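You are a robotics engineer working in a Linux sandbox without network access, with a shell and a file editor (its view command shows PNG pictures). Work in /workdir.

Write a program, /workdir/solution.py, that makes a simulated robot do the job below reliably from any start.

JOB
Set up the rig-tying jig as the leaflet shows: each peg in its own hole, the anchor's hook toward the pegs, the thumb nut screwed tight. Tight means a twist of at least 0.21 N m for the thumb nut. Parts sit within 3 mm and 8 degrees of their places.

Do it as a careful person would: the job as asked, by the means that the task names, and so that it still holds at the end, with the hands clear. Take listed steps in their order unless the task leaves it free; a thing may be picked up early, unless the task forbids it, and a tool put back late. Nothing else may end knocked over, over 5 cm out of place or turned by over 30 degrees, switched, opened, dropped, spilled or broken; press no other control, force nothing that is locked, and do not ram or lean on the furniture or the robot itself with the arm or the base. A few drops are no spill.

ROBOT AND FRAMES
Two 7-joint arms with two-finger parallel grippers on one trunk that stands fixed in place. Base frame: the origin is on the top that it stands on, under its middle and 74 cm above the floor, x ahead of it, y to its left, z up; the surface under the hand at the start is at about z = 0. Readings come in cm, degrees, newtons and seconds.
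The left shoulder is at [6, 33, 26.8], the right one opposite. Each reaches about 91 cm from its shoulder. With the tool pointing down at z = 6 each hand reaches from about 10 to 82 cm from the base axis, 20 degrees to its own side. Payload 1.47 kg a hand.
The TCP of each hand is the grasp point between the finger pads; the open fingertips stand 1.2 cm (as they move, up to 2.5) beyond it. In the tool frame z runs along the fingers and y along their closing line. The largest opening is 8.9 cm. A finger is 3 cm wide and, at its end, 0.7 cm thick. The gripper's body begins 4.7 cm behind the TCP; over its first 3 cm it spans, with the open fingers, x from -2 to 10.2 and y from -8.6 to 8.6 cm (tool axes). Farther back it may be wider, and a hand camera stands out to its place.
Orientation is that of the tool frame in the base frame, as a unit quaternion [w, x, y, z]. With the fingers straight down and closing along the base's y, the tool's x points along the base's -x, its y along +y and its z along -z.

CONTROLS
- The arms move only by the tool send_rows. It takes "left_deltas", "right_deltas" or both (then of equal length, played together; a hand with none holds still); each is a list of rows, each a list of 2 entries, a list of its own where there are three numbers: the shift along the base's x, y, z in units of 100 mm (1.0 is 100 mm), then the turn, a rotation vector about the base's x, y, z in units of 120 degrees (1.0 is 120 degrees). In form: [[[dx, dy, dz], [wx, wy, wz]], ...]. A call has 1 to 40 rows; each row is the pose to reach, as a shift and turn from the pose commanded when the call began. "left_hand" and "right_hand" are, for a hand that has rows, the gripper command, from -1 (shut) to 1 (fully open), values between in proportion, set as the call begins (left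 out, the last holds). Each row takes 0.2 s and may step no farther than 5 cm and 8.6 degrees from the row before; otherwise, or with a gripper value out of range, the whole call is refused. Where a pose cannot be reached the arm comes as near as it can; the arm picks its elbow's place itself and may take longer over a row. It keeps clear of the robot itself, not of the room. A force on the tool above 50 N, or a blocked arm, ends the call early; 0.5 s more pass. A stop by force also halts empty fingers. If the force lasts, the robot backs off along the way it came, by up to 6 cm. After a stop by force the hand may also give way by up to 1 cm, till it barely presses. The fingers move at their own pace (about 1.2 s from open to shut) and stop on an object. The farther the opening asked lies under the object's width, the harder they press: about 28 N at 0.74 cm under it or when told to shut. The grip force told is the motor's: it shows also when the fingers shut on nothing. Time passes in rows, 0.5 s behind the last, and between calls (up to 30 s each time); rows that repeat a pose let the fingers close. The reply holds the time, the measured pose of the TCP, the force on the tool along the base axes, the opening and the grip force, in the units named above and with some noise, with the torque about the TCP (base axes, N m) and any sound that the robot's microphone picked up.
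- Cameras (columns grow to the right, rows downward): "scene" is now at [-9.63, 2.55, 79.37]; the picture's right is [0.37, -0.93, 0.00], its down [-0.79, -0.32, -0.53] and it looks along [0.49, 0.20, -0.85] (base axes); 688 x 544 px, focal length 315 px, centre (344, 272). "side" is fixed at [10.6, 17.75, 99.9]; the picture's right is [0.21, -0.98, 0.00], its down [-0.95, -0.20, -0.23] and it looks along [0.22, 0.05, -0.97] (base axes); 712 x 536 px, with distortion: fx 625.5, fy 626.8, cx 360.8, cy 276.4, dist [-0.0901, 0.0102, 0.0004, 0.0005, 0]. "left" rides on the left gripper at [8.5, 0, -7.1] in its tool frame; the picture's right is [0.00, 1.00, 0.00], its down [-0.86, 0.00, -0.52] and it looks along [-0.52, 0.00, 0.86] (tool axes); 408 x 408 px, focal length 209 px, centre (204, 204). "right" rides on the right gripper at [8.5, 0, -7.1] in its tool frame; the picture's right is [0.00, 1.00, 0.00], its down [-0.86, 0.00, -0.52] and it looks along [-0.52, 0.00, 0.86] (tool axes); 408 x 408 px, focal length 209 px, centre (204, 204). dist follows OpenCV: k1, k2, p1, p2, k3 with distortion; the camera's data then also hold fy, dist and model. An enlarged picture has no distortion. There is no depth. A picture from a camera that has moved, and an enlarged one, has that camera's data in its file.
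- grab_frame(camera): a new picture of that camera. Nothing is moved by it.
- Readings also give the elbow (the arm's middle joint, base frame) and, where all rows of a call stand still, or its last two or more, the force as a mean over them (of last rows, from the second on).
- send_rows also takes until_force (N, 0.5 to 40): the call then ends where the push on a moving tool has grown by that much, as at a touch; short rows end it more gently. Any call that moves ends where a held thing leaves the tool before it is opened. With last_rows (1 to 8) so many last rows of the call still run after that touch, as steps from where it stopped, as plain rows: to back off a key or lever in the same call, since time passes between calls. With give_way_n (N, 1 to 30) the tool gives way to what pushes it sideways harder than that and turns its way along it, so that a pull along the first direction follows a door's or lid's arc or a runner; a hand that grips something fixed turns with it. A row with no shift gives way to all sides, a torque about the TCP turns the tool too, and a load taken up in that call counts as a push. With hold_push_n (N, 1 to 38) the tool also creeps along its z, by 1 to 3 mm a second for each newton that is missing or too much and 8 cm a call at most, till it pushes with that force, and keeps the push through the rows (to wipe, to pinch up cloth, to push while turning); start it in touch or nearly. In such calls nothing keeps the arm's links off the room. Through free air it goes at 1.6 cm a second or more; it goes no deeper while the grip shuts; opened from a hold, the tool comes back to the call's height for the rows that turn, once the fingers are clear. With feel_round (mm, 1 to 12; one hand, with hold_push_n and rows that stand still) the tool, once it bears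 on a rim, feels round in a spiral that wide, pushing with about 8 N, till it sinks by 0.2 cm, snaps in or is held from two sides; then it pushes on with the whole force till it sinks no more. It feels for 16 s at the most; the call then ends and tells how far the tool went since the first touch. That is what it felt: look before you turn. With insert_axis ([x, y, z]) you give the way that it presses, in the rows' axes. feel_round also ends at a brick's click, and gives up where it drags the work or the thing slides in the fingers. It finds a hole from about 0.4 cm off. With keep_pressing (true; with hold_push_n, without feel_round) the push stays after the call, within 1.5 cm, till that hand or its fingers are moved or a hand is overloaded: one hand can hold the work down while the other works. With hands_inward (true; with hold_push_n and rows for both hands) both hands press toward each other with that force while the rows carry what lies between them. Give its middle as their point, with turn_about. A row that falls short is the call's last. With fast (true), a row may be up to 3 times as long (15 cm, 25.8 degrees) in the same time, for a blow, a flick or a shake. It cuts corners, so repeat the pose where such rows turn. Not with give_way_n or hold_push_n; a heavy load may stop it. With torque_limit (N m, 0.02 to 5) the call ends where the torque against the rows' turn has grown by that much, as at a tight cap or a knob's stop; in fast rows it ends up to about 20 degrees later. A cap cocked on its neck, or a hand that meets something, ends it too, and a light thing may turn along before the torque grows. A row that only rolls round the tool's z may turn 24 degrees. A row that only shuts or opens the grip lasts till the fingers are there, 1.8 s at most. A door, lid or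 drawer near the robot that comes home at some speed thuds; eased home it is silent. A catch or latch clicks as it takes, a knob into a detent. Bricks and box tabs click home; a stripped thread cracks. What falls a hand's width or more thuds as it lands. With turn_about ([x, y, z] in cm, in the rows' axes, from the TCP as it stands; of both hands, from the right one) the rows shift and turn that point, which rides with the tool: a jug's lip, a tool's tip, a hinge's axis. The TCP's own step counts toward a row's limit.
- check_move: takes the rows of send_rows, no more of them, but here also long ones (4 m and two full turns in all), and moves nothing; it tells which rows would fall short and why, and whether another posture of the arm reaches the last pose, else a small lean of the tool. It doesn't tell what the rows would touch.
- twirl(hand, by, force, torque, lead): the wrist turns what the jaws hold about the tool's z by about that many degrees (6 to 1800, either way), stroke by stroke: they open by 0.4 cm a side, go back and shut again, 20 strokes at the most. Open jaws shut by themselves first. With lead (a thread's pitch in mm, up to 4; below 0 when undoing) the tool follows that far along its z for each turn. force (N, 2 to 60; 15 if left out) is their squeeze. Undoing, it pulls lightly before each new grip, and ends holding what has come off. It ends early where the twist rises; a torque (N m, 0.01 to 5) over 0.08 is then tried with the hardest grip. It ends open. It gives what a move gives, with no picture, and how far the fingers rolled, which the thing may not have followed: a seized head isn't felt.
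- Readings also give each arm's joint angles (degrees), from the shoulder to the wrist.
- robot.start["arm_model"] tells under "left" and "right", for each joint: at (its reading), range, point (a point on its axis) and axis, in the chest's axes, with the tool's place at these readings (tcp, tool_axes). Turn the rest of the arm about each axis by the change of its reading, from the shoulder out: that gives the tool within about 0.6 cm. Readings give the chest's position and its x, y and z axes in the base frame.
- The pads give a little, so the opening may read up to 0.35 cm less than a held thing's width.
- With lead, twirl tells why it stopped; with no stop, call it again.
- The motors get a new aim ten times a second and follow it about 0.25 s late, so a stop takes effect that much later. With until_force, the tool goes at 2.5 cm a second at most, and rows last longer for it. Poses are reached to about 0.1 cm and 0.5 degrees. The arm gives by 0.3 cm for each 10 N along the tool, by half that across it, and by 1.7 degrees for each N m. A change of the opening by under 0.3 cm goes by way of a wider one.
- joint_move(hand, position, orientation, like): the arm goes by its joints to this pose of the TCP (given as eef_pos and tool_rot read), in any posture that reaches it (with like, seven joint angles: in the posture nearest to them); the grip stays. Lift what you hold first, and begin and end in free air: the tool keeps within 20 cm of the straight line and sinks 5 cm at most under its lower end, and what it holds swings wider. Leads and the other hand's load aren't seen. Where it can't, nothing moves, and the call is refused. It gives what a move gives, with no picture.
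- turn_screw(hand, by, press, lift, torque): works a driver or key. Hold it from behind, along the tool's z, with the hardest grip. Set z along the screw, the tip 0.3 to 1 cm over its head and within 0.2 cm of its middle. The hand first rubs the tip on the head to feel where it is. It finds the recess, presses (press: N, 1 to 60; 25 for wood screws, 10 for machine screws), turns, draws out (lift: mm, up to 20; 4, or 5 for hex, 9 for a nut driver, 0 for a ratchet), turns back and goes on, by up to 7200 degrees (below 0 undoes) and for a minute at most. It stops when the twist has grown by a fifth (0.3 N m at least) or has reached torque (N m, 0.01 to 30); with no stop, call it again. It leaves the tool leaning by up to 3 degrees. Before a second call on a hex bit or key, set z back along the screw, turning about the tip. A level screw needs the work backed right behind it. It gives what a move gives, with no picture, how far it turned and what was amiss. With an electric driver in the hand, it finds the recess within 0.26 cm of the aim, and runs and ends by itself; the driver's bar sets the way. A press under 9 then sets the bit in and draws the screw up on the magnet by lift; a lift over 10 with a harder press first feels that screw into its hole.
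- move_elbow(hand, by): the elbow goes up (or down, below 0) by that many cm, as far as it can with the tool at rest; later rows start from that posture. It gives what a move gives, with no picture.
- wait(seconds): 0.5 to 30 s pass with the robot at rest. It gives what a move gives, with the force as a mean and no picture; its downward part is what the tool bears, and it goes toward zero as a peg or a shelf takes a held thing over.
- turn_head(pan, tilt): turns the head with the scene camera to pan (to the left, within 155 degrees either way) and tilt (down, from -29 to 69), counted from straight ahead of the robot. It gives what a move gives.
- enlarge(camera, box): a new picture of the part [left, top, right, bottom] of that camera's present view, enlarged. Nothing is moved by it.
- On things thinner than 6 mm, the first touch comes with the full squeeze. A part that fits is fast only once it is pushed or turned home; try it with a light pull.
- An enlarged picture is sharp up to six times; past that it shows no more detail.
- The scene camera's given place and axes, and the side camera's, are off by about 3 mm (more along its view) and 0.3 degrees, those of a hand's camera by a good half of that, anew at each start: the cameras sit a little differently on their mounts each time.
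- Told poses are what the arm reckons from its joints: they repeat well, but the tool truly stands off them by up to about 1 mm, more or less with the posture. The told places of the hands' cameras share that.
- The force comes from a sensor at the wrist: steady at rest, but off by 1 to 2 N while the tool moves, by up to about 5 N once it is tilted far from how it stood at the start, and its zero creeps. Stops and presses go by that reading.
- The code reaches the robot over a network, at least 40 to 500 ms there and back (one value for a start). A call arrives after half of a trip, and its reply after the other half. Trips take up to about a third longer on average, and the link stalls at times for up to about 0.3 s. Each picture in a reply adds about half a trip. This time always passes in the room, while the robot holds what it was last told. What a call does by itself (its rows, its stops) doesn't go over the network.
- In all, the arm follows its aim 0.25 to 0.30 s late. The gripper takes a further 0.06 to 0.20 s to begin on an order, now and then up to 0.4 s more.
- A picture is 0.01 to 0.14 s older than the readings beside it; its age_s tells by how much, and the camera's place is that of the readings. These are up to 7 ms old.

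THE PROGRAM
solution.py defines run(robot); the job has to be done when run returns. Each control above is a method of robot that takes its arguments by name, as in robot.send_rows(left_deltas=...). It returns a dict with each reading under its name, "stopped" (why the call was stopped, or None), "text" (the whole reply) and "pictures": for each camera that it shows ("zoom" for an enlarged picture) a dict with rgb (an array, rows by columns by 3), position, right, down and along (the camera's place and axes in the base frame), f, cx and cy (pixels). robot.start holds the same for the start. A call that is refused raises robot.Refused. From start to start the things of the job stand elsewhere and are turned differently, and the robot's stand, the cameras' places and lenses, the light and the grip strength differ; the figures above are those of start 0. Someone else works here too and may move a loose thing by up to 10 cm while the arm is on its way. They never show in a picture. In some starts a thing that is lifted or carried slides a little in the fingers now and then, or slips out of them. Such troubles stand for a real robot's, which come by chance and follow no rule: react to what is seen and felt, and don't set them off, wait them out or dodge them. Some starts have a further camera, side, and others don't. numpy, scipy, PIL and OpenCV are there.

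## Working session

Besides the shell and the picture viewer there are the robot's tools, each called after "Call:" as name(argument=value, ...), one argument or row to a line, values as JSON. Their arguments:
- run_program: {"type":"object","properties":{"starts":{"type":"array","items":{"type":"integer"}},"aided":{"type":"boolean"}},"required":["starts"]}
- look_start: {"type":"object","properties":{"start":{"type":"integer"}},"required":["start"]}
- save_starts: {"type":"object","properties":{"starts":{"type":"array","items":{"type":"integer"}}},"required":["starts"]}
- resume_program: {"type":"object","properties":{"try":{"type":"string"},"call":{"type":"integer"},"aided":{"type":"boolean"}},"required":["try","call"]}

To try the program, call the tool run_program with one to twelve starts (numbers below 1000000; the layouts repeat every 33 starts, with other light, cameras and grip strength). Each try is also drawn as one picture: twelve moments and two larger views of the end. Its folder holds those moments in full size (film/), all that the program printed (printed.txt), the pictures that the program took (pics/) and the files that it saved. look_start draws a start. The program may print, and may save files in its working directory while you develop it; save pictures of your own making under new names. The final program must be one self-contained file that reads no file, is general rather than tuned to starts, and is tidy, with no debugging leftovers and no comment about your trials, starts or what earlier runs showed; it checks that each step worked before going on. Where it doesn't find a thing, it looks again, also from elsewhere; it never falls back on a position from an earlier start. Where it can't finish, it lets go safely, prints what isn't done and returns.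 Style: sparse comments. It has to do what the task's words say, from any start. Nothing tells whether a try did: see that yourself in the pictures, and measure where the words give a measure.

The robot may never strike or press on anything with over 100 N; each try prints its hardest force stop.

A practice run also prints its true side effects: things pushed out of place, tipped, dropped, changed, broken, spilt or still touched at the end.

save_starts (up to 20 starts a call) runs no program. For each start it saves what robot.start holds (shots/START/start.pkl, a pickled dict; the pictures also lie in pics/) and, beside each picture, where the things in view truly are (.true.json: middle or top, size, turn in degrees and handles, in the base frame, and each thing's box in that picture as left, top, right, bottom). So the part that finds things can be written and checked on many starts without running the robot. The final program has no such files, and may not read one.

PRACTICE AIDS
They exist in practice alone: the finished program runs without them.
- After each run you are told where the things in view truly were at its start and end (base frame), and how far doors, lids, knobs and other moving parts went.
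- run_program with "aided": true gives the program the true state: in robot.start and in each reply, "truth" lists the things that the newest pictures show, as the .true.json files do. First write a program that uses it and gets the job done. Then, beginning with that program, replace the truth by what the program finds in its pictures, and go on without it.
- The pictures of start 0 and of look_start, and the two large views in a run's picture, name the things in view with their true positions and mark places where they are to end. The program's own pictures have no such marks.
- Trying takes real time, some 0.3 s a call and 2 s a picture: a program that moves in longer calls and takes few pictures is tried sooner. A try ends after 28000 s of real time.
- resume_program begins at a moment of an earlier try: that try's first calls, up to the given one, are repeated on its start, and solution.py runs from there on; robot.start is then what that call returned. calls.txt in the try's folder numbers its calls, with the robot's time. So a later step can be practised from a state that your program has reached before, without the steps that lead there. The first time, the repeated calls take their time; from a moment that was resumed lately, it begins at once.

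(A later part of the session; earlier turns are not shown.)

```bash
cd /workdir && sed -n 112,135p src/e_see.py; cat src/f_plan.py src/g_eyes.py
```

```text
        along_x, along_y = (sample(slope, pixels[:, None] + steps[:, None] * normals[:, None]) for slope in self.slopes)
        nx, ny = normals.T[..., None, None]
        across = np.linalg.norm(along_x * nx + along_y * ny, axis=-1)
        strength = np.maximum(across - np.linalg.norm(along_x * ny - along_y * nx, axis=-1), 0)[:, 1:-1]
        before, at, after = across[:, :-2], across[:, 1:-1], across[:, 2:]
        clear = (at >= before) * (at > after) * strength ** 2 / (strength ** 2 + FAINT ** 2 / 3)
        offsets = steps[1:-1] + 0.25 * np.clip((after - before) / np.maximum(2 * at - before - after, 1e-9), -1, 1)
        best = np.arange(len(pixels)), (clear * (1 + np.minimum(3 * strength, 0.6)) * np.exp(-(offsets / reach) ** 2)).argmax(1)
        return offsets[best], clear[best]


# ---------------------------------------------------------------- fitting shapes to pictures

def solve(residuals, size):
    """One Gauss-Newton step."""
    now = residuals(np.zeros(size))
    slopes = np.column_stack([(residuals(1e-5 * step) - now) / 1e-5 for step in np.eye(size)])
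    return -np.linalg.lstsq(slopes, now, rcond=None)[0]


def match(view, shape, pose, reach, cover=()):
    """Pairs a shape's visible edge points with the picture's edges within reach (cm)."""
    points, pixels, normals, length = shape.outline(pose, view, cover)
    shown = length > 0.02


# ---------------------------------------------------------------- planning grips

STEEPEST, DRAG = 66.0, 2.0


def tilt_of(poses):
    return angle_between(poses[..., :3, 2], -Z)


def load_of(kind, grip):
    return np.append(carry(grip, kind.middle), kind.radius)[None]


def lowest_of(tools, width):
    """Height of the lowest point of the hand."""
    group = hand_points(width)
    return (tools[:, 2, :3] @ group[:, :3].T - group[:, 3]).min(1) + tools[:, 2, 3]


@cache
def grips(kind):
    """Ways to hold a part: its pose in the tool frame, the width held, the opening to come with and a cost."""
    found = []
    depths = [depth for depth in (1.5, 1.2, 0.8, 0.5, 0.35, 0.15) if depth <= kind.depth and (depth > 0.3 or kind.flat)]
    for (point, axis, width, cost), sense in itertools.product(kind.pinches, (1, -1)):
        if sense < 0 and len(kind.twins) > 1 and not axis[2]:
            continue
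        facing = -X if axis[2] else -Z
        for pitch in range(0, 360, 360 if kind.round and axis[2] else 180 if kind.flat else 15):
            pinch = turn(Y, pitch) @ inverse(frame(point, facing, np.cross(sense * axis, facing)))
            for aside, depth, play in itertools.product((0, 0.35, -0.35, 0.7, -0.7, 1, -1), depths, (1.6, 0.7)):
                inset = min(depth, 1.6 - abs(aside))
                weak = 1.5 * (1 - inset / kind.depth) + 0.5 * (1 / inset - 1 / kind.depth) + 0.4 * abs(aside) + 2.5 * (play < 1)
                found.append(SimpleNamespace(pose=shift(aside, 0, finger_tip(width) - depth) @ pinch, aside=aside,
                                             width=width, opening=width + play, cost=cost + weak))
    return found


class Planner:
    """Chooses the hand, the grip and the way a part is set down."""

    def __init__(self, rig, bench):
        self.rig, self.bench = rig, bench
        self.shunned = []

    def hand_costs(self, part, tools, grip, placing, slack=0.0):
        """Cost of having the hand at these poses round the part; infinite where it would touch something."""
        tilt = tilt_of(tools)
        usable = (tilt < STEEPEST + 30 * slack) & (np.abs(tools[:, 2, 1]) < 0.5)
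        cost = np.where(usable, tilt / 25 + 4 * np.abs(tools[:, 2, 1]), np.inf)
        if usable.any():
            shut, raised = hand_points(grip.width), shift(z=part.kind.flat * (0.7 if placing else 0.15))
            group = carry_balls(raised @ tools[usable], np.vstack([shut[:31], shut[38:69], hand_points(grip.opening)]))
            under = solid_gap(group, self.bench.supports(0.12), 0.5)
            beside = np.minimum(solid_gap(group, self.bench.things(part), 1.5), ball_gap(group, self.rig.posts) - 0.3)
            tight = 1.5 * (1.5 - beside) ** 2 + 2 * np.maximum(0.25 - under, 0)
            cost[usable] += np.where((under > 0.06 - slack) & (beside > 0.22 - slack), tight, np.inf)
        return cost

    def is_clear(self, part, tool, grip, placing):
        return self.hand_costs(part, tool[None], grip, placing, slack=0.07)[0] < np.inf

    def reach(self, hand, tool, load, near):
        """The posture above a tool pose from which the hand can go straight down to it."""
        if any(used == hand and (apart(pose, tool) < [2, 20]).all() for used, pose in self.shunned):
            return None
        above = self.rig.hover(hand, tool, load)
        low, low_cost = self.rig.postures(hand, tool, near)
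        high, high_cost = self.rig.postures(hand, above, near) if len(low) else (low, low_cost)
        step = np.abs(high[:, None] - low).max(-1)
        cost = ((high_cost[:, None] + low_cost) / 2 + np.where(step < 40, step / 100, np.inf)).min(1, initial=np.inf)
        if cost.min(initial=np.inf) == np.inf:
            return None
        return SimpleNamespace(tool=tool, above=above, joints=high[cost.argmin()], cost=cost.min())

    def placing(self, hand, part, grip, goal, near):
        """The best of a goal's poses for a part that is held so."""
        tools = goal.poses @ inverse(grip.pose)
        cost, best = np.full(len(tools), np.inf), None
        free = lowest_of(tools, grip.width) > goal.floor
        cost[free] = self.hand_costs(part, tools[free], grip, placing=True) + goal.costs[free]
        for tried, i in enumerate(np.argsort(cost)[:60]):
            if cost[i] >= (best.cost if best else np.inf) or (best and tried > 20):
                break
            way = self.reach(hand, tools[i], load_of(part.kind, grip.pose), near)
            if way and (not best or way.cost + cost[i] < best.cost):
                best = SimpleNamespace(**{**vars(way), "cost": way.cost + cost[i], "target": goal.poses[i]})
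        return best

    def picking(self, part, goal):
        """The best way to take a part so that it can be brought to the goal; the cheapest options are worked out first."""
        kind, rig, queue, options = part.kind, self.rig, [], []
        poses = (frame(part.pose[:3, 3], part.pose[:3, 2], [0.01, 0, 1]) if kind.round else part.pose) @ kind.twins
        order = np.argsort(goal.costs)
        samples = order[np.unique(goal.poses[order, 2].round(2), axis=0, return_index=True)[1]]
        for grip in grips(kind):
            tools, ends = poses @ inverse(grip.pose), goal.poses[samples] @ inverse(grip.pose)
            tools = tools[(np.abs(tools[:, 2, 1]) < 0.5) & (tilt_of(tools) < STEEPEST)]
            free = (tilt_of(ends) < goal.steepest) & (np.abs(ends[:, 2, 1]) < 0.5) & (lowest_of(ends, grip.width) > goal.floor)
            if free.any() and len(tools) and not (grip.aside and goal.steepest < 10):
                least = (tilt_of(ends) / 25 + goal.costs[samples])[free].min()
                heapq.heappush(queue, (grip.cost + least + tilt_of(tools).min() / 25, len(options), "", 0))
                options.append((grip, tools, least, {}))
        best, failures = None, Counter()
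        while queue and (not best or queue[0][0] < best.cost):
            price, number, hand, twin = heapq.heappop(queue)
            grip, tools, least, places = options[number]
            if not hand:
                prices = self.hand_costs(part, tools, grip, placing=False) + grip.cost + least
                for hand, twin in itertools.product(HANDS, np.flatnonzero(prices < np.inf)):
                    heapq.heappush(queue, (prices[twin] + rig.is_parked(hand), number, hand, twin))
                continue
            attitude = hand, *np.round(5 * tools[twin][:3, 1:3].ravel())
            if failures[attitude] >= 6 or places.get(hand, True) is None:
                continue
            near = EASY if rig.is_parked(hand) else rig.joints(hand)
            way = self.reach(hand, tools[twin], load_of(kind, grip.pose), near)
            if not way or (best and price + way.cost > best.cost):
                failures[attitude] += 3 if way else 1
                continue
            if hand not in places:
                places[hand] = self.placing(hand, part, grip, goal, way.joints)
            if places[hand]:
                failures[attitude] += 3
                cost = price - least + way.cost + places[hand].cost
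                if not best or cost < best.cost:
                    best = SimpleNamespace(**{**vars(way), "cost": cost}, hand=hand, grip=grip, goal=goal, place=places[hand])
        return best

    def free_spots(self, part):
        """Open places on the mat that both hands reach."""
        grid = np.array(list(itertools.product(np.arange(-30.0, 31, 1.5), np.arange(-7.0, 18, 1.5), [MAT_TOP + 0.9])))
        spots = carry(self.bench.jig, grid)
        solids = self.bench.supports()[2:] + self.bench.things(part)
        room = np.min([distance(solid, spots) for solid in solids], 0)
        spans = np.array([np.linalg.norm(spots - arm.shoulder, axis=1) for arm in self.rig.arms.values()])
        merit = np.minimum(room, 7) - 0.3 * np.maximum(spans.max(0) - 66, 0) - 0.5 * np.maximum(38 - spans.min(0), 0)
        merit -= 0.01 * spans.max(0)
        chosen = []
        while len(chosen) < 3 and (room > part.kind.radius + 0.5).any():
            chosen.append(spots[np.where(room > part.kind.radius + 0.5, merit, -np.inf).argmax()])
            room[np.linalg.norm(spots - chosen[-1], axis=1) < 8] = 0
        return chosen

    def stopover(self, part):
        """The poses in which a part may be set down to be taken anew; those nearer to upright cost less."""
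        kind, targets, costs = part.kind, [], []
        is_peg, spots = kind in PEGS.values(), self.free_spots(part)
        if not spots:
            raise Trouble("there is no free place on the mat")
        for rest in kind.rests:
            turns = turn(Z, np.arange(0, 360, 20)) @ rest
            if rest is UPRIGHT or rest is OVER:
                cost = np.full(len(turns), 30.0 if rest is OVER else 4.0 * (is_peg and part.pose[2, 2] < 0.8))
            else:
                turns = np.vstack([turns, turns @ turn(Z, 180)]) if len(kind.twins) > 1 else turns
                cost = 2 * np.maximum(turns[:, :3, 2] @ self.bench.jig[:3, 1], 0) + (0 if is_peg else 10 if rest is ON_BACK else 13)
            for spot, above in itertools.product(spots, (0, 0.25, 0.5)):
                poses = turns.copy()
                poses[:, :3, 3] = spot - poses[:, :3, :3] @ kind.middle
                poses[:, 2, 3] += MAT_TOP + above - kind.lowest(poses)
                targets.append(poses)
                costs.append(cost + 7 * above ** 2)
        return SimpleNamespace(poses=np.vstack(targets), costs=np.concatenate(costs), steepest=STEEPEST, seat=None,
                               floor=MAT_TOP + 0.06 - 0.6 * kind.flat)

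    def seating(self, seat):
        """Washers and the nut are put in with the hand straight down; so is a square tenon that would not go in."""
        kind = seat.kind
        steepest = 5 if kind is NUT or kind.flat else 20 if seat.misses and not kind.round else STEEPEST
        return SimpleNamespace(poses=self.bench.jig @ seat.pose @ kind.twins, costs=np.zeros(len(kind.twins)),
                               steepest=steepest, seat=seat, floor=PLATE_TOP + 0.06 - 0.6 * kind.flat)

    def dragging(self, part):
        """A way to draw a part into the open with the shut fingertips on top of it."""
        kind, bench, options = part.kind, self.bench, []
        rim, middle = carry(part.pose, kind.edge), carry(part.pose, kind.middle)
        top = rim[rim[:, 2] > rim[:, 2].max() - 0.1].mean(0)
        walls = [solid for solid in bench.supports() if solid.pose[2, 3] + solid.half[2] > rim[:, 2].min() + 0.3]
        walls += bench.things(part) + [rod(8.5, (x, y, 0), (x, y, 20)) for x, y, _, _ in self.rig.posts[::5]]
        rolls = kind.round and abs(part.pose[2, 2]) < 0.5
        for way in DRAG * turn(Z, heading(part.pose[:3, 2]) + np.arange(0, 360, 180 if rolls else 20))[:, :3, 0]:
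            gaps = [min(distance(solid, rim + share * way).min() for solid in walls) for share in (0, 0.5, 1)]
            if min(gaps) > min(gaps[0], 0.2) - 0.15 and bench.height(middle + way) >= bench.height(middle):
                options.append((min(distance(solid, top + way) for solid in walls), *way))
        if not options:
            return None
        way, shut, plans = np.array(max(options)[1:]), SimpleNamespace(width=0.0, opening=0.0), []
        for hand, yaw, lean in itertools.product(HANDS, range(0, 360, 30), (0, 20, -20)):
            tool = shift(*top) @ turn(Z, yaw) @ DOWN @ turn(X, lean) @ shift(z=-finger_tip(0.0))
            cost = self.hand_costs(part, np.array([tool, shift(*way) @ tool]), shut, placing=False).sum()
            plan = cost < np.inf and self.reach(hand, tool, self.rig.load[hand], EASY)
            if plan:
                plans.append(SimpleNamespace(**{**vars(plan), "cost": plan.cost + cost}, hand=hand, way=way))
        return min(plans, key=lambda plan: plan.cost, default=None)


# ---------------------------------------------------------------- looking

def blocked(points, eye, group, margin):
    """Which points have one of the balls between them and the eye."""
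    way = (eye - points)[:, None]
    offset = group[:, :3] - points[:, None]
    share = np.clip(np.sum(offset * way, -1) / np.sum(way * way, -1), 0, 1)
    miss = np.linalg.norm(offset - share[..., None] * way, axis=-1) - group[:, 3]
    return ((miss < margin) & (np.linalg.norm(group[:, :3] - eye, axis=1) > 14)).any(1)


def where(part):
    return carry(part.pose, part.kind.middle)


class Eyes:
    """Takes pictures and keeps the bench up to date with them."""

    def __init__(self, rig, bench):
        self.rig, self.bench = rig, bench
        self.full = {camera: View.of(rig.now["pictures"][camera]) for camera in ("scene", *HANDS)}
        self.lens = {hand: inverse(rig.pose(hand)) @ self.full[hand].pose for hand in HANDS}
        self.mounts = {camera: np.eye(4) for camera in self.full}
        self.phantoms = []

    def camera(self, hand, tool):
        view = copy.copy(self.full[hand])
        view.pose = tool @ self.lens[hand]
        return view

    def zoom(self, camera, corner, size):
        corner = np.clip(corner, 0, self.full[camera].size - size)
        reply = self.rig.call("enlarge", camera=camera, box=[int(edge) for edge in (*corner, *(corner + size))])
        return View.of(reply["pictures"]["zoom"], self.mounts[camera])

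    def look(self, hand, point, reach):
        """An enlarged picture from the hand of what lies within reach of a point."""
        view = self.camera(hand, self.rig.pose(hand))
        half = int(np.clip(1.1 * reach * view.scale(point), view.size.min() / 12, view.size.min() / 2))
        return self.zoom(hand, view.pixels(point).astype(int) - half, 2 * half)

    def mosaic(self, points, times=5):
        """Enlarged pictures from the head of the region round these points, joined into one."""
        full = self.full["scene"]
        pixels = full.pixels(points)
        low, high = np.maximum(pixels.min(0), 0).astype(int), np.minimum(pixels.max(0), full.size).astype(int)
        size, tile = tuple((high - low) * times), full.size // times
        whole = View(np.zeros((*size[::-1], 3), np.uint8), full.pose @ self.mounts["scene"], full.focal * times,
                     (full.centre + 0.5 - low) * times - 0.5, np.zeros(size[::-1], np.uint8))
        hull = cv2.convexHull(pixels.astype(np.float32))
        for corner in itertools.product(*map(range, low, high, tile - 2)):
            if cv2.intersectConvexConvex(hull, np.float32(corner + tile * [[0, 0], [1, 0], [1, 1], [0, 1]]))[0] > 60:
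                piece = self.zoom("scene", np.array(corner) - 1, tile)
                warp = whole.lens @ inverse(piece.lens)
                there = cv2.warpPerspective(piece.valid, warp, size, flags=cv2.INTER_NEAREST) > 0
                whole.rgb[there] = cv2.warpPerspective(piece.rgb, warp, size, borderMode=cv2.BORDER_REPLICATE)[there]
                whole.valid[there] = 1
        return whole

    def region(self, xs, ys, zs):
        return carry(self.bench.jig, list(itertools.product(xs, ys, zs)))

    def fingers(self, hand):
        opening = self.rig.opening(hand)
        solids = [box((3.3, 1.5, 6), (0, side * (opening / 2 + 0.78), finger_tip(opening) - 2.97)) for side in (1, -1)]
        return moved(solids + [box((5.8, 12, 4), (0, 0, -6.6))], self.rig.pose(hand))

    def find_jig(self):
        for pan, tilt in ((0, 60), (35, 55), (-35, 55), (0, 45)):
            self.rig.call("turn_head", pan=pan, tilt=tilt)
            self.rig.call("wait", seconds=0.5)
            self.full["scene"] = View.of(self.rig.call("grab_frame", camera="scene")["pictures"]["scene"])
            try:
                self.bench.jig = glimpse_jig(self.full["scene"])
                view = self.mosaic(self.region((-21, 21), (-9, 9), (2, 5)), 3)
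                seen = [fit_jig(view, self.bench.jig @ turn(Z, yaw), 2.5, np.arange(-4, 4.1, 0.5)) for yaw in (0, 180)]
            except Trouble:
                continue
            pose, share = max(seen, key=lambda fitted: fitted[1])
            if share > 0.55:
                self.bench.jig = frame(pose[:3, 3] * [1, 1, 0], Z, pose[:3, 0])
                return view
        raise Trouble("the jig was not found")

    def calibrate_hand(self, hand):
        """Looks at the jig from three sides, turning only the wrist."""
        rig, ways = self.rig, []
        for x, yaw in itertools.product((-6, 0, 6), range(0, 360, 15)):
            tool = self.bench.jig @ shift(x, 0, 14) @ turn(Z, yaw) @ DOWN
            way = rig.roomy_posture(hand, tool, EASY * [1, 1, 1, 1, 1, 1, 0] - [0, 0, 0, 0, 0, 0, 120])
            if way and way.joints[6] < -100:
                ways.append((way.cost + abs(x) / 30, tool, way.joints))
        if not ways:
            raise Trouble(f"the {hand} hand does not reach over the jig")
        _, tool, joints = min(ways, key=lambda way: way[0])
        sense = np.sign(rig.arms[hand].axis[6] @ rig.arms[hand].tool[:3, 2])
        views, covers = [], []
        for roll in (0, 120, 240):
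            if not rig.go(hand, tool @ turn(Z, sense * roll), joints + [0, 0, 0, 0, 0, 0, roll]):
                raise Trouble(f"the {hand} hand does not get over the jig")
            rig.set_opening(hand, FULL_OPENING)
            views.append(self.look(hand, tool[:3, 3] - 11 * Z, 9))
            covers.append(self.fingers(hand))
        self.mounts[hand], jig = calibrate(views, covers, self.bench.jig, [0.2] * 6, [1, 1, 0.02, 0.1, 0.1, 2])
        self.bench.jig = frame(jig[:3, 3] * [1, 1, 0], Z, jig[:3, 0])

    def calibrate_head(self, view):
        self.mounts["scene"], _ = calibrate([view], [()], self.bench.jig, [0.35] * 6, [0.02] * 3 + [0.05] * 3)

    def viewpoint(self, point, distance_to, cells, leans):
        """The hand and pose from which most of the cells round a point are seen."""
        rig, options = self.rig, []
        for hand, yaw, lean in itertools.product(HANDS, range(0, 360, 30), leans):
            tool = turn(Z, yaw) @ DOWN @ turn(Y, lean)
            lens = tool @ self.lens[hand]
            tool[:3, 3] = point - distance_to * unit(lens[:3, :3] @ [0, -0.28, 1]) - lens[:3, 3]
            tool = rig.hover(hand, tool)
            way = rig.roomy_posture(hand, tool, EASY if rig.is_parked(hand) else rig.joints(hand))
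            if way and solid_gap(carry_balls(tool, HAND_BALLS), self.bench.room()) > 1.5:
                view = self.camera(hand, tool)
                body = np.vstack([MAST, rig.parked[other_hand(hand)], *rig.arms[hand].body(way.joints)[:7]])
                seen = (np.abs(view.pixels(cells) / view.size - [0.5, 0.35]) < 0.24).all(1) & ~blocked(cells, view.eye, body, 1.0)
                merit = np.log(seen.sum() + 0.1) - 0.15 * way.cost - 0.3 * rig.is_parked(hand)
                options.append(SimpleNamespace(merit=merit, hand=hand, tool=tool, joints=way.joints, seen=seen))
        return max(options, key=lambda option: option.merit, default=None)

    def visit(self, point, distance_to, cells=None, leans=(20, 0, -15)):
        """Brings an open hand to where its camera sees a point."""
        for _ in range(4):
            viewpoint = self.viewpoint(point, distance_to, point[None] if cells is None else cells, leans)
            if viewpoint and self.rig.go(viewpoint.hand, viewpoint.tool, viewpoint.joints):
                self.rig.set_opening(viewpoint.hand, FULL_OPENING)
                return viewpoint
            distance_to, leans = distance_to + 3, (20, 0, -15, -30)
        raise Trouble("no hand gets to where it would see that place")

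    def wide_look(self, hand):
        size = self.full[hand].size
        return self.zoom(hand, (size * [0.2, 0.05]).astype(int), (size * 0.6).astype(int))

    def read_leaflet(self):
        plan = read_plan(self.mosaic(self.region((-2, 25), (22, 30), (0, 12))))
        plan = plan or read_plan(self.mosaic(self.region((-35, 35), (20, 42), (0, 28))))
        for point in self.region((14, 0, -14), [26], [5]):
            with suppress(Trouble):
                plan = plan or read_plan(self.wide_look(self.visit(point, 26).hand))
        if not plan:
            raise Trouble("the leaflet could not be read")
        return plan

    def spot(self, view, cover=()):
        """Adds the loose parts that a view shows to those known, as many of each kind as are needed."""
        bench, body = self.bench, self.rig.body()
        found, cues = list(bench.loose), {}
        wanted = {seat.kind: None for seat in bench.seats if not seat.filled}
        for kind in wanted:
            for paint in [paint for paint in kind.faces if paint not in ("green", "white")]:
                cues[paint] = seeds(view, bench, paint) if paint not in cues else cues[paint]
                points = view.on_level(cues[paint], 2.0)
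                for pixel in cues[paint][~blocked(points, view.eye, body, -0.7)][:14]:
                    sure = [part for part in found if part.edges > 0.7 and part.paint > 0.6 and part.kind is kind]
                    if any(np.linalg.norm(view.pixels(where(part)) - pixel) < part.kind.radius * view.scale(where(part)) for part in sure):
                        continue
                    try:
                        found.append(identify(view, bench, kind, pixel, 2.2, cover))
                    except Trouble:
                        continue
        bench.loose = []
        for part in sorted(filter(plausible, found), key=lambda part: -part.score):
            doubted = sum(kind is part.kind and np.linalg.norm(point - where(part)) < 2 for kind, point in self.phantoms)
            if bench.missing(part.kind) > 0 and doubted < 2 and not any(overlap(part, other) for other in bench.loose + bench.fitted()):
                bench.loose.append(part)

    def search(self, kinds):
        """Looks over the table from the head, then with a hand wherever needed, till no part of these kinds is missing."""
        rig, bench = self.rig, self.bench
        rig.park_both()
        view = self.mosaic(self.region((-50, 50), (-27, 22), (0, 4)))
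        cells = self.region(np.arange(-48, 49, 3), np.arange(-27, 21, 3), [1.5])
        cells = cells[np.linalg.norm(cells[:, None] - rig.body()[:, :3], axis=-1).min(1) > 8]
        unseen = blocked(cells, view.eye, rig.body(), 1.5) | ~view.shows(view.pixels(cells))
        bench.loose = [part for part in bench.loose if blocked(where(part)[None], view.eye, rig.body(), 1.5)[0]]
        self.spot(view)
        likely = np.exp(-np.maximum(distance(moved([BOARD], bench.jig)[0], cells) - 4, 0) / 3)
        for unseen in (unseen & (likely > 0.05), likely > 0.01):
            while unseen.any() and any(bench.missing(kind) > 0 for kind in kinds):
                crowd = np.exp(-np.sum((cells[:, None] - cells) ** 2, -1) / 120) @ (unseen * likely)
                point = cells[(crowd * unseen).argmax()]
                with suppress(Trouble):
                    viewpoint = self.visit(point, 28, cells[unseen])
                    unseen[unseen] = ~viewpoint.seen
                    self.spot(self.wide_look(viewpoint.hand), self.fingers(viewpoint.hand))
                unseen &= np.linalg.norm(cells - point, axis=1) > 4

    def refresh(self, hand, part):
        """Looks closely at a loose part; where it has gone, looks round for it."""
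        kind, before = part.kind, where(part)
        view, cover = self.look(hand, before, kind.radius + 2), self.fingers(hand)
        seen = identify(view, self.bench, kind, view.pixels(before), 1.5, cover)
        if plausible(seen):
            vars(part).update(vars(seen), pose=kind.nearest(seen.pose, part.pose), close=True)
            return
        self.bench.forget(part)
        self.phantoms.append((kind, before))
        self.spot(self.look(hand, before, 13), cover)
        raise Trouble(f"the {kind.name} is not where it was")

    def jig_here(self, view, cover):
        """The jig's pose as the hand's camera has it in this posture."""
        jig = self.bench.jig
        cover = cover + [solid for part in self.bench.fitted() for solid in moved(part.kind.solids, part.pose)]
        point = carry(inverse(jig), view.on_level(view.centre, PLATE_TOP))
        pose = fit(view, JIG, jig, staying(jig, point, np.eye(3), [0.15, 0.15, 0.08, 0.05, 0.05, 0.2]), cover)
        return pose if match(view, JIG, pose, 0.1, cover).share > 0.5 else jig

    def check_seat(self, view, seat, cover):
        """Sees whether a seat's part sits in it; the sighting tells how high it stands above its place."""
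        kind = seat.kind
        pose = self.jig_here(view, cover + moved(kind.solids, self.bench.jig @ seat.pose)) @ seat.pose
        cover = cover + moved([PLATE], pose @ inverse(seat.pose))
        near, found = close_up(view, kind, carry(pose, kind.middle)), []
        yaws = [0] if kind.round else range(0, 360 // len(kind.twins), 90)
        for lift, yaw in itertools.product(np.arange(0, seat.entry - seat.pose[2, 3] + 0.3, 0.45), yaws):
            start = pose @ shift(z=lift) @ turn(Z, yaw)
            upright = staying(start, 0 * Z, np.eye(3), [0.05, 0.05, 0.5, 1, 1, 3])
            found.append(judge(near, kind, fit(near, kind, start, upright, cover), cover))
        seen = max(found, key=lambda sighting: sighting.score)
        seen.lift = seen.pose[2, 3] - pose[2, 3]
        there = seen.edges > 0.5 and seen.score > 2.5 and seen.paint > (0.1 if kind is ANCHOR else 0.35)
        seen.home = there and seen.lift < 0.3 and likeness(kind, seen.pose, pose) < 7
        return seen


def overlap(part, other):
    return min(distance(solid, carry(part.pose, part.kind.edge[::3] * 0.7 + part.kind.middle * 0.3)).min()
               for solid in moved(other.kind.solids, other.pose)) < 0
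```

```bash
cd /workdir && cat src/h_job.py; cat dbg.py; cat sl.sh lg.sh
```

```text
# ---------------------------------------------------------------- the job

TRIES = 12
ABOVE_ENTRY, WASHER_DROP, NUT_REST = 0.7, 0.6, 0.8
TWIST = 1.45 * TIGHT


class Job:
    """Brings the parts to their seats one by one, checking each step."""

    def __init__(self, robot):
        self.bench = Bench()
        self.rig = Rig(robot, self.bench)
        self.eyes = Eyes(self.rig, self.bench)
        self.planner = Planner(self.rig, self.bench)
        self.hold = None

    def prepare(self):
        eyes = self.eyes
        self.rig.park_both()
        view = eyes.find_jig()
        for hand in HANDS:
            try:
                eyes.calibrate_hand(hand)
            except Trouble as trouble:
                print(f"The {hand} camera keeps its given place: {trouble}.")
        eyes.calibrate_head(view)
        self.rig.park_both()
        self.bench.seats = seats(eyes.read_leaflet())

    def approach(self, part, seat):
        """Brings an open hand over a part; gives the plan as a close look corrects it, or None if there is no grip."""
        rig, planner, eyes = self.rig, self.planner, self.eyes
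        for _ in range(10):
            plan = planner.picking(part, planner.seating(seat)) or planner.picking(part, planner.stopover(part))
            if not plan and part.close:
                return None
            if not plan:
                eyes.refresh(eyes.visit(where(part), 20).hand, part)
            elif rig.go(plan.hand, plan.above, plan.joints):
                rig.set_opening(plan.hand, max(plan.grip.opening, plan.grip.width + 1.6))
                before = part.pose
                eyes.refresh(plan.hand, part)
                tool = part.pose @ inverse(before) @ plan.tool
                if (apart(tool, plan.tool) < [1.0, 6]).all() and planner.is_clear(part, tool, plan.grip, placing=False):
                    if rig.can_slide(plan.hand, tool):
                        plan.tool = tool
                        return plan
                    planner.shunned.append((plan.hand, plan.tool))
        raise Trouble(f"no grip on the {part.kind.name} held up at a close look")

    def drag(self, part):
        """Draws a part out of a tight place with the fingertips."""
        rig, plan = self.rig, self.planner.dragging(part)
        if not plan or not rig.go(plan.hand, plan.above, plan.joints):
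            self.forgive()
            self.bench.forget(part)
            raise Trouble(f"the {part.kind.name} can't be taken where it lies")
        rig.set_opening(plan.hand, 0.1)
        rig.slide(plan.hand, shift(z=0.8) @ plan.tool, step=0.4, until_force=5)
        rig.slide(plan.hand, shift(z=-0.4) @ plan.tool, step=0.06, until_force=3)
        rig.slide(plan.hand, shift(*plan.way) @ rig.pose(plan.hand), step=0.12, hold_push_n=4)
        part.pose = shift(*plan.way / 2) @ part.pose
        rig.rise(plan.hand)
        rig.set_opening(plan.hand, 3.5)
        self.eyes.refresh(plan.hand, part)

    def take(self, part, plan):
        rig, hand, kind, grip = self.rig, plan.hand, part.kind, copy.copy(plan.grip)
        if rig.opening(hand) > grip.opening + 0.3:
            rig.set_opening(hand, grip.opening)
        rig.settle(hand, shift(z=rig.pose(hand)[2, 3] - plan.tool[2, 3]) @ plan.tool, 1)
        rig.slide(hand, plan.tool, step=0.35, until_force=6)
        if apart(rig.pose(hand), plan.tool)[0] > 0.4:
            self.planner.shunned.append((hand, plan.tool))
            raise Trouble(f"the fingers met something on their way to the {kind.name}")
        if grip.cost > 1:
            rig.settle(hand, plan.tool, 2)
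        rig.set_opening(hand, grip.width - kind.squeeze)
        if not rig.squeezing(hand) or not -0.55 < rig.opening(hand) - grip.width < 0.35:
            rig.set_opening(hand, max(grip.opening, rig.opening(hand) + 0.7))
            self.planner.shunned.append((hand, plan.tool))
            raise Trouble(f"the fingers did not close well on the {kind.name}")
        grip.pose = inverse(rig.pose(hand)) @ plan.tool @ grip.pose
        grip.pose[1, 3] = plan.grip.pose[1, 3]
        self.hold = SimpleNamespace(hand=hand, part=part, kind=kind, grip=grip)
        self.bench.forget(part)
        if not kind.flat:
            self.inspect(lifted=False)
        if kind is NUT and distance(SPINDLE, carry(inverse(self.bench.jig), where(part))) < 0.5:
            self.unscrew(hand)
        rig.rise(hand)
        self.inspect()

    def held_pose(self):
        return self.rig.pose(self.hold.hand) @ self.hold.grip.pose

    def inspect(self, lifted=True):
        """Sees how the part sits in the fingers."""
        hold, rig = self.hold, self.rig
        if not rig.squeezing(hold.hand):
            raise Trouble(f"the {hold.kind.name} slipped out of the fingers")
        view = self.eyes.look(hold.hand, carry(self.held_pose(), hold.kind.middle), hold.kind.radius + 1.5)
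        seen = in_hand(view, hold.kind, rig.pose(hold.hand), hold.grip.pose, self.eyes.fingers(hold.hand), lifted)
        if seen.edges < 0.4:
            raise Trouble(f"the {hold.kind.name} does not sit in the fingers as it should")
        if not lifted or (apart(seen.pose, self.held_pose()) > [0.15, 1.5]).any():
            hold.grip.pose = inverse(rig.pose(hold.hand)) @ seen.pose
        rig.load[hold.hand] = load_of(hold.kind, hold.grip.pose)

    def carry_to(self, goal):
        """Brings the held part over the best of a goal's poses and gives that one."""
        hold, rig, planner = self.hold, self.rig, self.planner
        for _ in range(8):
            way = planner.placing(hold.hand, hold.part, hold.grip, goal, rig.joints(hold.hand))
            if not way:
                break
            if rig.go(hold.hand, way.above, way.joints):
                self.inspect()
                tool = way.target @ inverse(hold.grip.pose)
                if (apart(tool, way.tool) < [1.0, 5]).all() and planner.is_clear(hold.part, tool, hold.grip, placing=True):
                    if rig.can_slide(hold.hand, tool):
                        return way.target
                    planner.shunned.append((hold.hand, way.tool))
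        raise Trouble(f"the {hold.kind.name} can't be put there as it is held")

    def let_go(self):
        hold, self.hold = self.hold, None
        self.rig.load[hold.hand] = NO_LOAD
        self.rig.set_opening(hold.hand, hold.grip.opening)
        self.rig.rise(hold.hand)

    def set_down(self):
        """Puts the held part gently on a free place of the mat."""
        hold, rig = self.hold, self.rig
        target = self.carry_to(self.planner.stopover(hold.part))
        tool = target @ inverse(hold.grip.pose)
        rig.slide(hold.hand, shift(z=1.0) @ tool, step=0.5, until_force=6)
        rig.slide(hold.hand, shift(z=-0.5) @ tool, step=0.06, until_force=3)
        hold.part.pose, hold.part.close = shift(z=MAT_TOP - hold.kind.lowest(target)) @ target, False
        self.bench.loose.append(hold.part)
        self.let_go()

    def aim(self, seat):
        """Holds the part just over its seat, by sight; gives the height of its foot when it is home."""
        hold, rig, eyes = self.hold, self.rig, self.eyes
        jig, raised = self.bench.jig, seat.pose @ shift(z=seat.entry - seat.pose[2, 3] + ABOVE_ENTRY)

        def tool():
            return hold.kind.nearest(jig @ raised, self.held_pose()) @ inverse(hold.grip.pose)

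        for _ in range(3):
            rig.slide(hold.hand, tool(), step=0.5, until_force=6)
            self.inspect()
            cover = eyes.fingers(hold.hand) + moved(hold.kind.solids, self.held_pose())
            jig = eyes.jig_here(eyes.look(hold.hand, carry(jig, raised[:3, 3]), 8), cover)
            if (apart(rig.pose(hold.hand), tool()) < [0.5, 3]).all():
                break
        rig.settle(hold.hand, tool(), 4)
        return (jig @ seat.pose)[2, 3]

    def insert(self, seat):
        """Lowers the held part into its seat, feeling for the hole if it meets the rim."""
        hold, rig = self.hold, self.rig
        rest = WASHER_DROP if hold.kind.flat else NUT_REST if hold.kind is NUT else 0.0
        beyond, push = (0.0, 4) if hold.kind.flat else (0.5, 9)

        def to_go():
            return self.held_pose()[2, 3] - home - rest

        def lower(force):
            rig.slide(hold.hand, shift(z=-to_go() - beyond) @ rig.pose(hold.hand), step=0.1, until_force=force)

        for _ in range(3):
            home = self.aim(seat)
            lower(0.7 * push)
            if to_go() > (0.4 if hold.kind.flat else 0.15):
                rig.stay(hold.hand, hold_push_n=push, feel_round=4, insert_axis=[0, 0, -1])
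                if to_go() > 0.15:
                    lower(push + 1)
            if to_go() < (0.2 if hold.kind is NUT else 0.4):
                return
            clear = max(seat.entry + ABOVE_ENTRY - self.held_pose()[2, 3], 0.3)
            rig.slide(hold.hand, shift(z=clear) @ rig.pose(hold.hand), step=0.3)
        seat.misses += 1
        raise Trouble(f"the {hold.kind.name} did not go into its place")

    def screw(self, seat):
        """Turns the nut down; tells whether the twist rose to where it is tight."""
        rig, hand, tip = self.rig, self.hold.hand, finger_tip(self.hold.grip.width)
        tips = carry(rig.pose(hand), tip * Z) * [1, 1, 0] + (seat.pose[2, 3] + 0.65) * Z
        rig.load[hand] = NO_LOAD
        for angle in (360, *[1440] * 5):
            stopped = rig.call("twirl", hand=hand, by=angle, lead=THREAD_LEAD, torque=TWIST)["stopped"]
            if "torque asked" in (stopped or ""):
                return True
            rig.slide(hand, frame(tips + tip * Z, -Z, rig.pose(hand)[:3, 0]), step=0.1, until_force=6)
        return False

    def unscrew(self, hand):
        for _ in range(6):
            self.rig.call("twirl", hand=hand, by=-1440, lead=-THREAD_LEAD, torque=2 * TWIST)
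            if self.rig.squeezing(hand):
                return
        raise Trouble("the thumb nut did not come off")

    def confirm(self, hand, seat):
        """Looks whether a seat's part is home; one that sits there wrongly counts as loose."""
        eyes = self.eyes
        view = eyes.look(hand, carry(self.bench.jig @ seat.pose, seat.kind.middle), seat.kind.radius + 3.5)
        seat.filled = False
        seen = eyes.check_seat(view, seat, eyes.fingers(hand))
        seat.filled = bool(seen.home and seat.tight)
        if not seat.filled and plausible(seen):
            self.bench.loose.append(seen)

    def look_at(self, seat):
        point = carry(self.bench.jig @ seat.pose, seat.kind.middle)
        self.confirm(self.eyes.visit(point, 18, leans=(-12,)).hand, seat)

    def fill(self, seat, attempt):
        """One attempt to bring a part to its seat, or at least to where it can be taken better."""
        bench, kind = self.bench, seat.kind
        if attempt and not any(part.kind is kind for part in bench.loose):
            self.look_at(seat)
        if seat.filled:
            return
        if not any(part.kind is kind for part in bench.loose):
            self.eyes.search([kind] if attempt else [other.kind for other in bench.seats])
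        parts = [part for part in bench.loose if part.kind is kind]
        if not parts:
            raise Trouble(f"the {kind.name} was not found")
        part = min(parts, key=lambda part: np.linalg.norm(where(part) - carry(bench.jig, seat.pose[:3, 3])))
        plan = self.approach(part, seat)
        if not plan:
            return self.drag(part)
        self.take(part, plan)
        if not plan.goal.seat:
            return self.set_down()
        self.carry_to(plan.goal)
        self.insert(seat)
        if kind is NUT:
            seat.tight = self.screw(seat)
        self.let_go()
        self.confirm(plan.hand, seat)

    def forgive(self):
        """Lets the poses that failed be tried again."""
        self.planner.shunned.clear()
        self.rig.refused = {hand: [] for hand in HANDS}

    def recover(self):
        """Leaves both hands empty and over the work."""
        rig, hold = self.rig, self.hold
        for _ in range(2):
            try:
                if self.hold and rig.squeezing(hold.hand):
                    rig.rise(hold.hand)
                    self.set_down()
            except Trouble:
                self.forgive()
        while self.hold and rig.squeezing(hold.hand) and rig.slide(
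                hold.hand, shift(z=-8) @ rig.pose(hold.hand), step=0.25, until_force=4):
            pass
        if self.hold:
            self.let_go()
        for hand in HANDS:
            rig.rise(hand)

    def complete(self, seat):
        for attempt in range(TRIES):
            try:
                self.fill(seat, attempt)
            except Trouble as trouble:
                print(f"Trying again: {trouble}.")
                with suppress(Trouble):
                    self.recover()
            if seat.filled:
                return self.forgive()
        raise Trouble(f"the {seat.kind.name} could not be fitted")

    def work(self):
        self.prepare()
        for _ in range(3):
            for seat in self.bench.seats:
                if not seat.filled:
                    self.complete(seat)
            for seat in self.bench.seats:
                if seat.entry == PLATE_TOP or seat.kind is NUT:
                    self.look_at(seat)
            if all(seat.filled for seat in self.bench.seats):
                return
        raise Trouble("not all parts stayed in their places")


def run(robot):
    job = Job(robot)
    try:
        job.work()
        print("The jig is set up.")
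    except Trouble as trouble:
        left = ", ".join(seat.kind.name for seat in job.bench.seats if not seat.filled)
        print(f"Stopped because {trouble}. Not done: {left or ('the last check' if job.bench.seats else 'the whole jig')}.")
    try:
        job.recover()
        job.rig.park_both()
    except Trouble as trouble:
        print(f"The hands could not be parked: {trouble}.")
import time, pickle, traceback
np.set_printoptions(precision=2, suppress=True, linewidth=170)
NAMES = {'hook anchor': ANCHOR, 'line guide': GUIDE, 'felt pad': FELT, 'brake disc': DISC, 'leader spool': SPOOL, 'thumb nut': NUT, 'red peg': PEGS['red'], 'blue peg': PEGS['blue'], 'yellow peg': PEGS['yellow']}
D = SimpleNamespace(log=None, rig=None, n=0, calls=0, truth=[], job=None)
def log(*a):
    if D.log is None: D.log = open('log.txt', 'w')
    D.log.write('%4d %5.0f ' % (D.calls, D.rig.now['t'] if D.rig else 0) + ' '.join(str(x) for x in a) + '\n'); D.log.flush()
_print = print
def print(*a): _print(*a); log('PRINT', *a)
def centre(kind, pose): return carry(pose, kind.middle + [0.65 * (kind is ANCHOR), 0, 0])
def err(kind, pose):
    c = [t for t in D.truth if NAMES.get(t['name']) is kind and 'size' in t]
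    own = 'at %s tilt %.0f yaw %.0f' % (centre(kind, pose), angle_between(pose[:3, 2], Z), heading(pose[:3, 0]))
    if not c: return own
    t = min(c, key=lambda t: np.linalg.norm(centre(kind, pose) - t['centre']))
    return own + ' ERR %s (tilt %s yaw %s)' % (centre(kind, pose) - t['centre'], t['tilt'], t['yaw'])
def snap(tag, view, kind, pose, cover=()):
    D.n += 1
    try:
        reach = kind.radius + 1.2
        v = view.around(carry(pose, kind.middle), reach, 120 / reach); im = (255 * (v.rgb / 255.) ** .75).astype('u1')
        _, p, n, l = kind.outline(pose, v, cover)
        for q in p[l > 0.02]: cv2.circle(im, (int(q[0] * 8), int(q[1] * 8)), 5, (0, 255, 255), -1, cv2.LINE_AA, 3)
        cv2.imwrite('s%03d_%s.jpg' % (D.n, tag), im[..., ::-1])
    except Exception as e: log('snapfail', e)
    return '#%d' % D.n
def keep(tag, view, **more):
    pickle.dump(dict(png=cv2.imencode('.jpg', view.rgb, [cv2.IMWRITE_JPEG_QUALITY, 97])[1], pose=view.pose, focal=view.focal, centre=view.centre, valid=np.packbits(view.valid), jig=D.job.bench.jig, truth=D.truth, **more), open('k%03d_%s.pkl' % (D.n, tag), 'wb'))
def sc(s): return 'sc %.1f e %.2f p %.2f' % (s.score, s.edges, s.paint)
_call = Rig.call
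def call(self, name, **a):
    D.rig = self; D.calls += 1
    try: r = _call(self, name, **a)
    except Trouble as e:
        log('TROUBLE in', name, e)
        if name == 'joint_move':
            h = a['hand']; q = np.array(a['like']); log('   from', self.joints(h).round(), self.pose(h)[:3, 3].round(), 'to', q.round(), np.round(a['position']), 'gaps', self.gaps(h, np.linspace(self.joints(h), q, 5))[:, 0].round(1), 'open', self.opening(h))
        raise
    D.text = r.get('text', '')
    for l in D.text.split('\n'):
        if 'thud' in l or 'crack' in l: log('SOUND', l)
    if r.get('truth') and 'pictures' in r and r['pictures']: D.truth = r['truth']
    opts = {k: v for k, v in a.items() if k in ('until_force', 'hold_push_n', 'by')}
    if r.get('stopped') or 'hold_push_n' in a or name == 'twirl':
        h = a.get('hand') or ('left' if 'left_deltas' in a else 'right')
        log('  ', name, opts, 'stopped:', str(r.get('stopped'))[:60], 'pos', np.array(r.get(h + '_eef_pos')), 'F', np.array(r.get(h + '_ft_force')), [l for l in r['text'].split('\n') if l.startswith(('fingers rolled', 'sound', 'felt', 'since', 'heard', 'twist'))])
        if name == 'twirl' or 'hold_push_n' in a: open('texts.txt', 'a').write(r['text'] + '\n\n')
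    return r
Rig.call = call
def hook(owner, name, after):
    old = getattr(owner, name) if owner else globals()[name]
    def new(*a, **k):
        t0 = time.process_time(); r = old(*a, **k); D.dt = time.process_time() - t0; after(r, *a, **k); return r
    setattr(owner, name, new) if owner else globals().__setitem__(name, new)
def a_identify(r, view, bench, kind, pixel, reach=1.5, cover=()):
    if reach < 2: log('  refresh', kind.name, err(kind, r.pose), sc(r), snap('ref', view, kind, r.pose, cover)); keep('ref', view, kind=kind.name, pixel=pixel, cover=cover)
hook(None, 'identify', a_identify)
def a_in_hand(r, view, kind, tool, grip, cover, lifted):
    g = inverse(tool) @ r.pose
    log('  in_hand' if lifted else '  closed', kind.name, 'moved', carry(g, kind.middle) - carry(grip, kind.middle), turn_between(grip, g).round(1), err(kind, r.pose), sc(r), snap('hand', view, kind, r.pose, cover)); keep('hand', view, kind=kind.name, tool=tool, grip=grip, cover=cover, lifted=lifted)
hook(None, 'in_hand', a_in_hand)
def a_check(r, self, view, seat, cover):
    log('  check', seat.kind.name, 'home', r.home, 'lift %.2f' % r.lift, err(seat.kind, r.pose), sc(r), snap('seat', view, seat.kind, r.pose, cover)); keep('seat', view, kind=seat.kind.name, seat=seat.pose, cover=cover)
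hook(Eyes, 'check_seat', a_check)
hook(Eyes, 'jig_here', lambda r, self, view, cover: log('   jig_here', (lambda p: carry(r, p) - carry(self.bench.jig, p))(carry(inverse(self.bench.jig), view.on_level(view.centre, PLATE_TOP))), 'same' * (r is self.bench.jig)))
hook(Eyes, 'calibrate_hand', lambda r, self, hand: log('cal', hand, self.mounts[hand][:3, 3], turn_between(np.eye(4), self.mounts[hand]), 'jig', self.bench.jig[:3, 3], '%.2f' % heading(self.bench.jig[:3, 0])))
def a_spot(r, self, view, cover=()):
    D.n += 1; log('spot %.1fs #%d' % (D.dt, D.n), 'eye', view.eye, 'missing', [k.name for k in {s.kind for s in self.bench.seats} if self.bench.missing(k) > 0]); keep('spot', view, cover=cover)
    for p in self.bench.loose:
        if not hasattr(p, 'told'): p.told = 1; log('   ', p.kind.name, err(p.kind, p.pose), sc(p))
hook(Eyes, 'spot', a_spot)
def a_pick(r, self, part, goal):
    g = r and self.rig.robot_gap(r.hand, self.rig.arms[r.hand].body(r.joints), self.rig.parked[other_hand(r.hand)])
    log(' plan %.0fs' % D.dt, part.kind.name, 'stopover' * (not goal.seat), r and '%s cost %.1f tilt %.0f -> %.0f w %.1f/%.1f aside %.2f gc %.1f gap %.1f tcp %s z%.0f' % (r.hand, r.cost, tilt_of(r.tool), tilt_of(r.place.tool), r.grip.width, r.grip.opening, r.grip.aside, r.grip.cost, g, r.tool[:3, 3], r.place.target[2, 2]))
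hook(Planner, 'picking', a_pick)
hook(Planner, 'dragging', lambda r, self, part: log(' DRAG', r and (r.hand, r.way, r.tool[:3, 3])))
hook(Rig, 'can_slide', lambda r, self, hand, pose: r or log(' CANT SLIDE', hand, pose[:3, 3], self.joints(hand), self.gaps(hand, self.joints(hand)), D.text[:200]))
hook(Job, 'take', lambda r, self, part, plan: log('  taken, opening', self.rig.opening(plan.hand), 'force', self.rig.now[plan.hand + '_finger_force']))
hook(Job, 'insert', lambda r, self, seat: log('  inserted lift %.2f' % (self.held_pose()[2, 3] - seat.pose[2, 3])))
_slide = Rig.slide
def slide(self, hand, pose, step=2.0, **o):
    before = self.pose(hand); r = _slide(self, hand, pose, step, **o)
    open('slides.txt', 'a').write('%s step %.2f %s way %s miss %s %s\n' % (hand, step, o, pose[:3, 3] - before[:3, 3], self.pose(hand)[:3, 3] - pose[:3, 3], turn_between(pose, self.pose(hand)))); return r
Rig.slide = slide
_fill = Job.fill
def fill(self, seat, attempt): log('FILL', seat.kind.name, attempt); return _fill(self, seat, attempt)
Job.fill = fill
_init = Job.__init__
def init(self, robot): D.job = self; _init(self, robot)
Job.__init__ = init
_run = run
def run(robot):
    try: _run(robot)
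    except Exception: log(traceback.format_exc()); raise
    log('END')
#!/bin/bash
# summary of runs
for d in "$@"; do echo "== $d $(tail -1 runs/$d/log.txt | cut -c1-60)"; grep "PRINT\|SOUND\|CANT\|DRAG\|Error\|stopover l\|stopover r\|home False\|   from" runs/$d/log.txt | grep -v "jig is set" | sed 's/ \+/ /g; s/PRINT Trying again: //' | cut -c1-${W:-170}; done
#!/bin/bash
# lg.sh RUN from to
awk -v a=$2 -v b=$3 '$1>=a && $1<=b' runs/$1/log.txt | grep -v "jig_here\|^.\{11\}    [a-z ]* at \[" | sed 's/ \+/ /g; s/stopped: stopped in //; s/ hand)//; s/the force on the tool changed/F/' | cut -c1-${W:-175}
```

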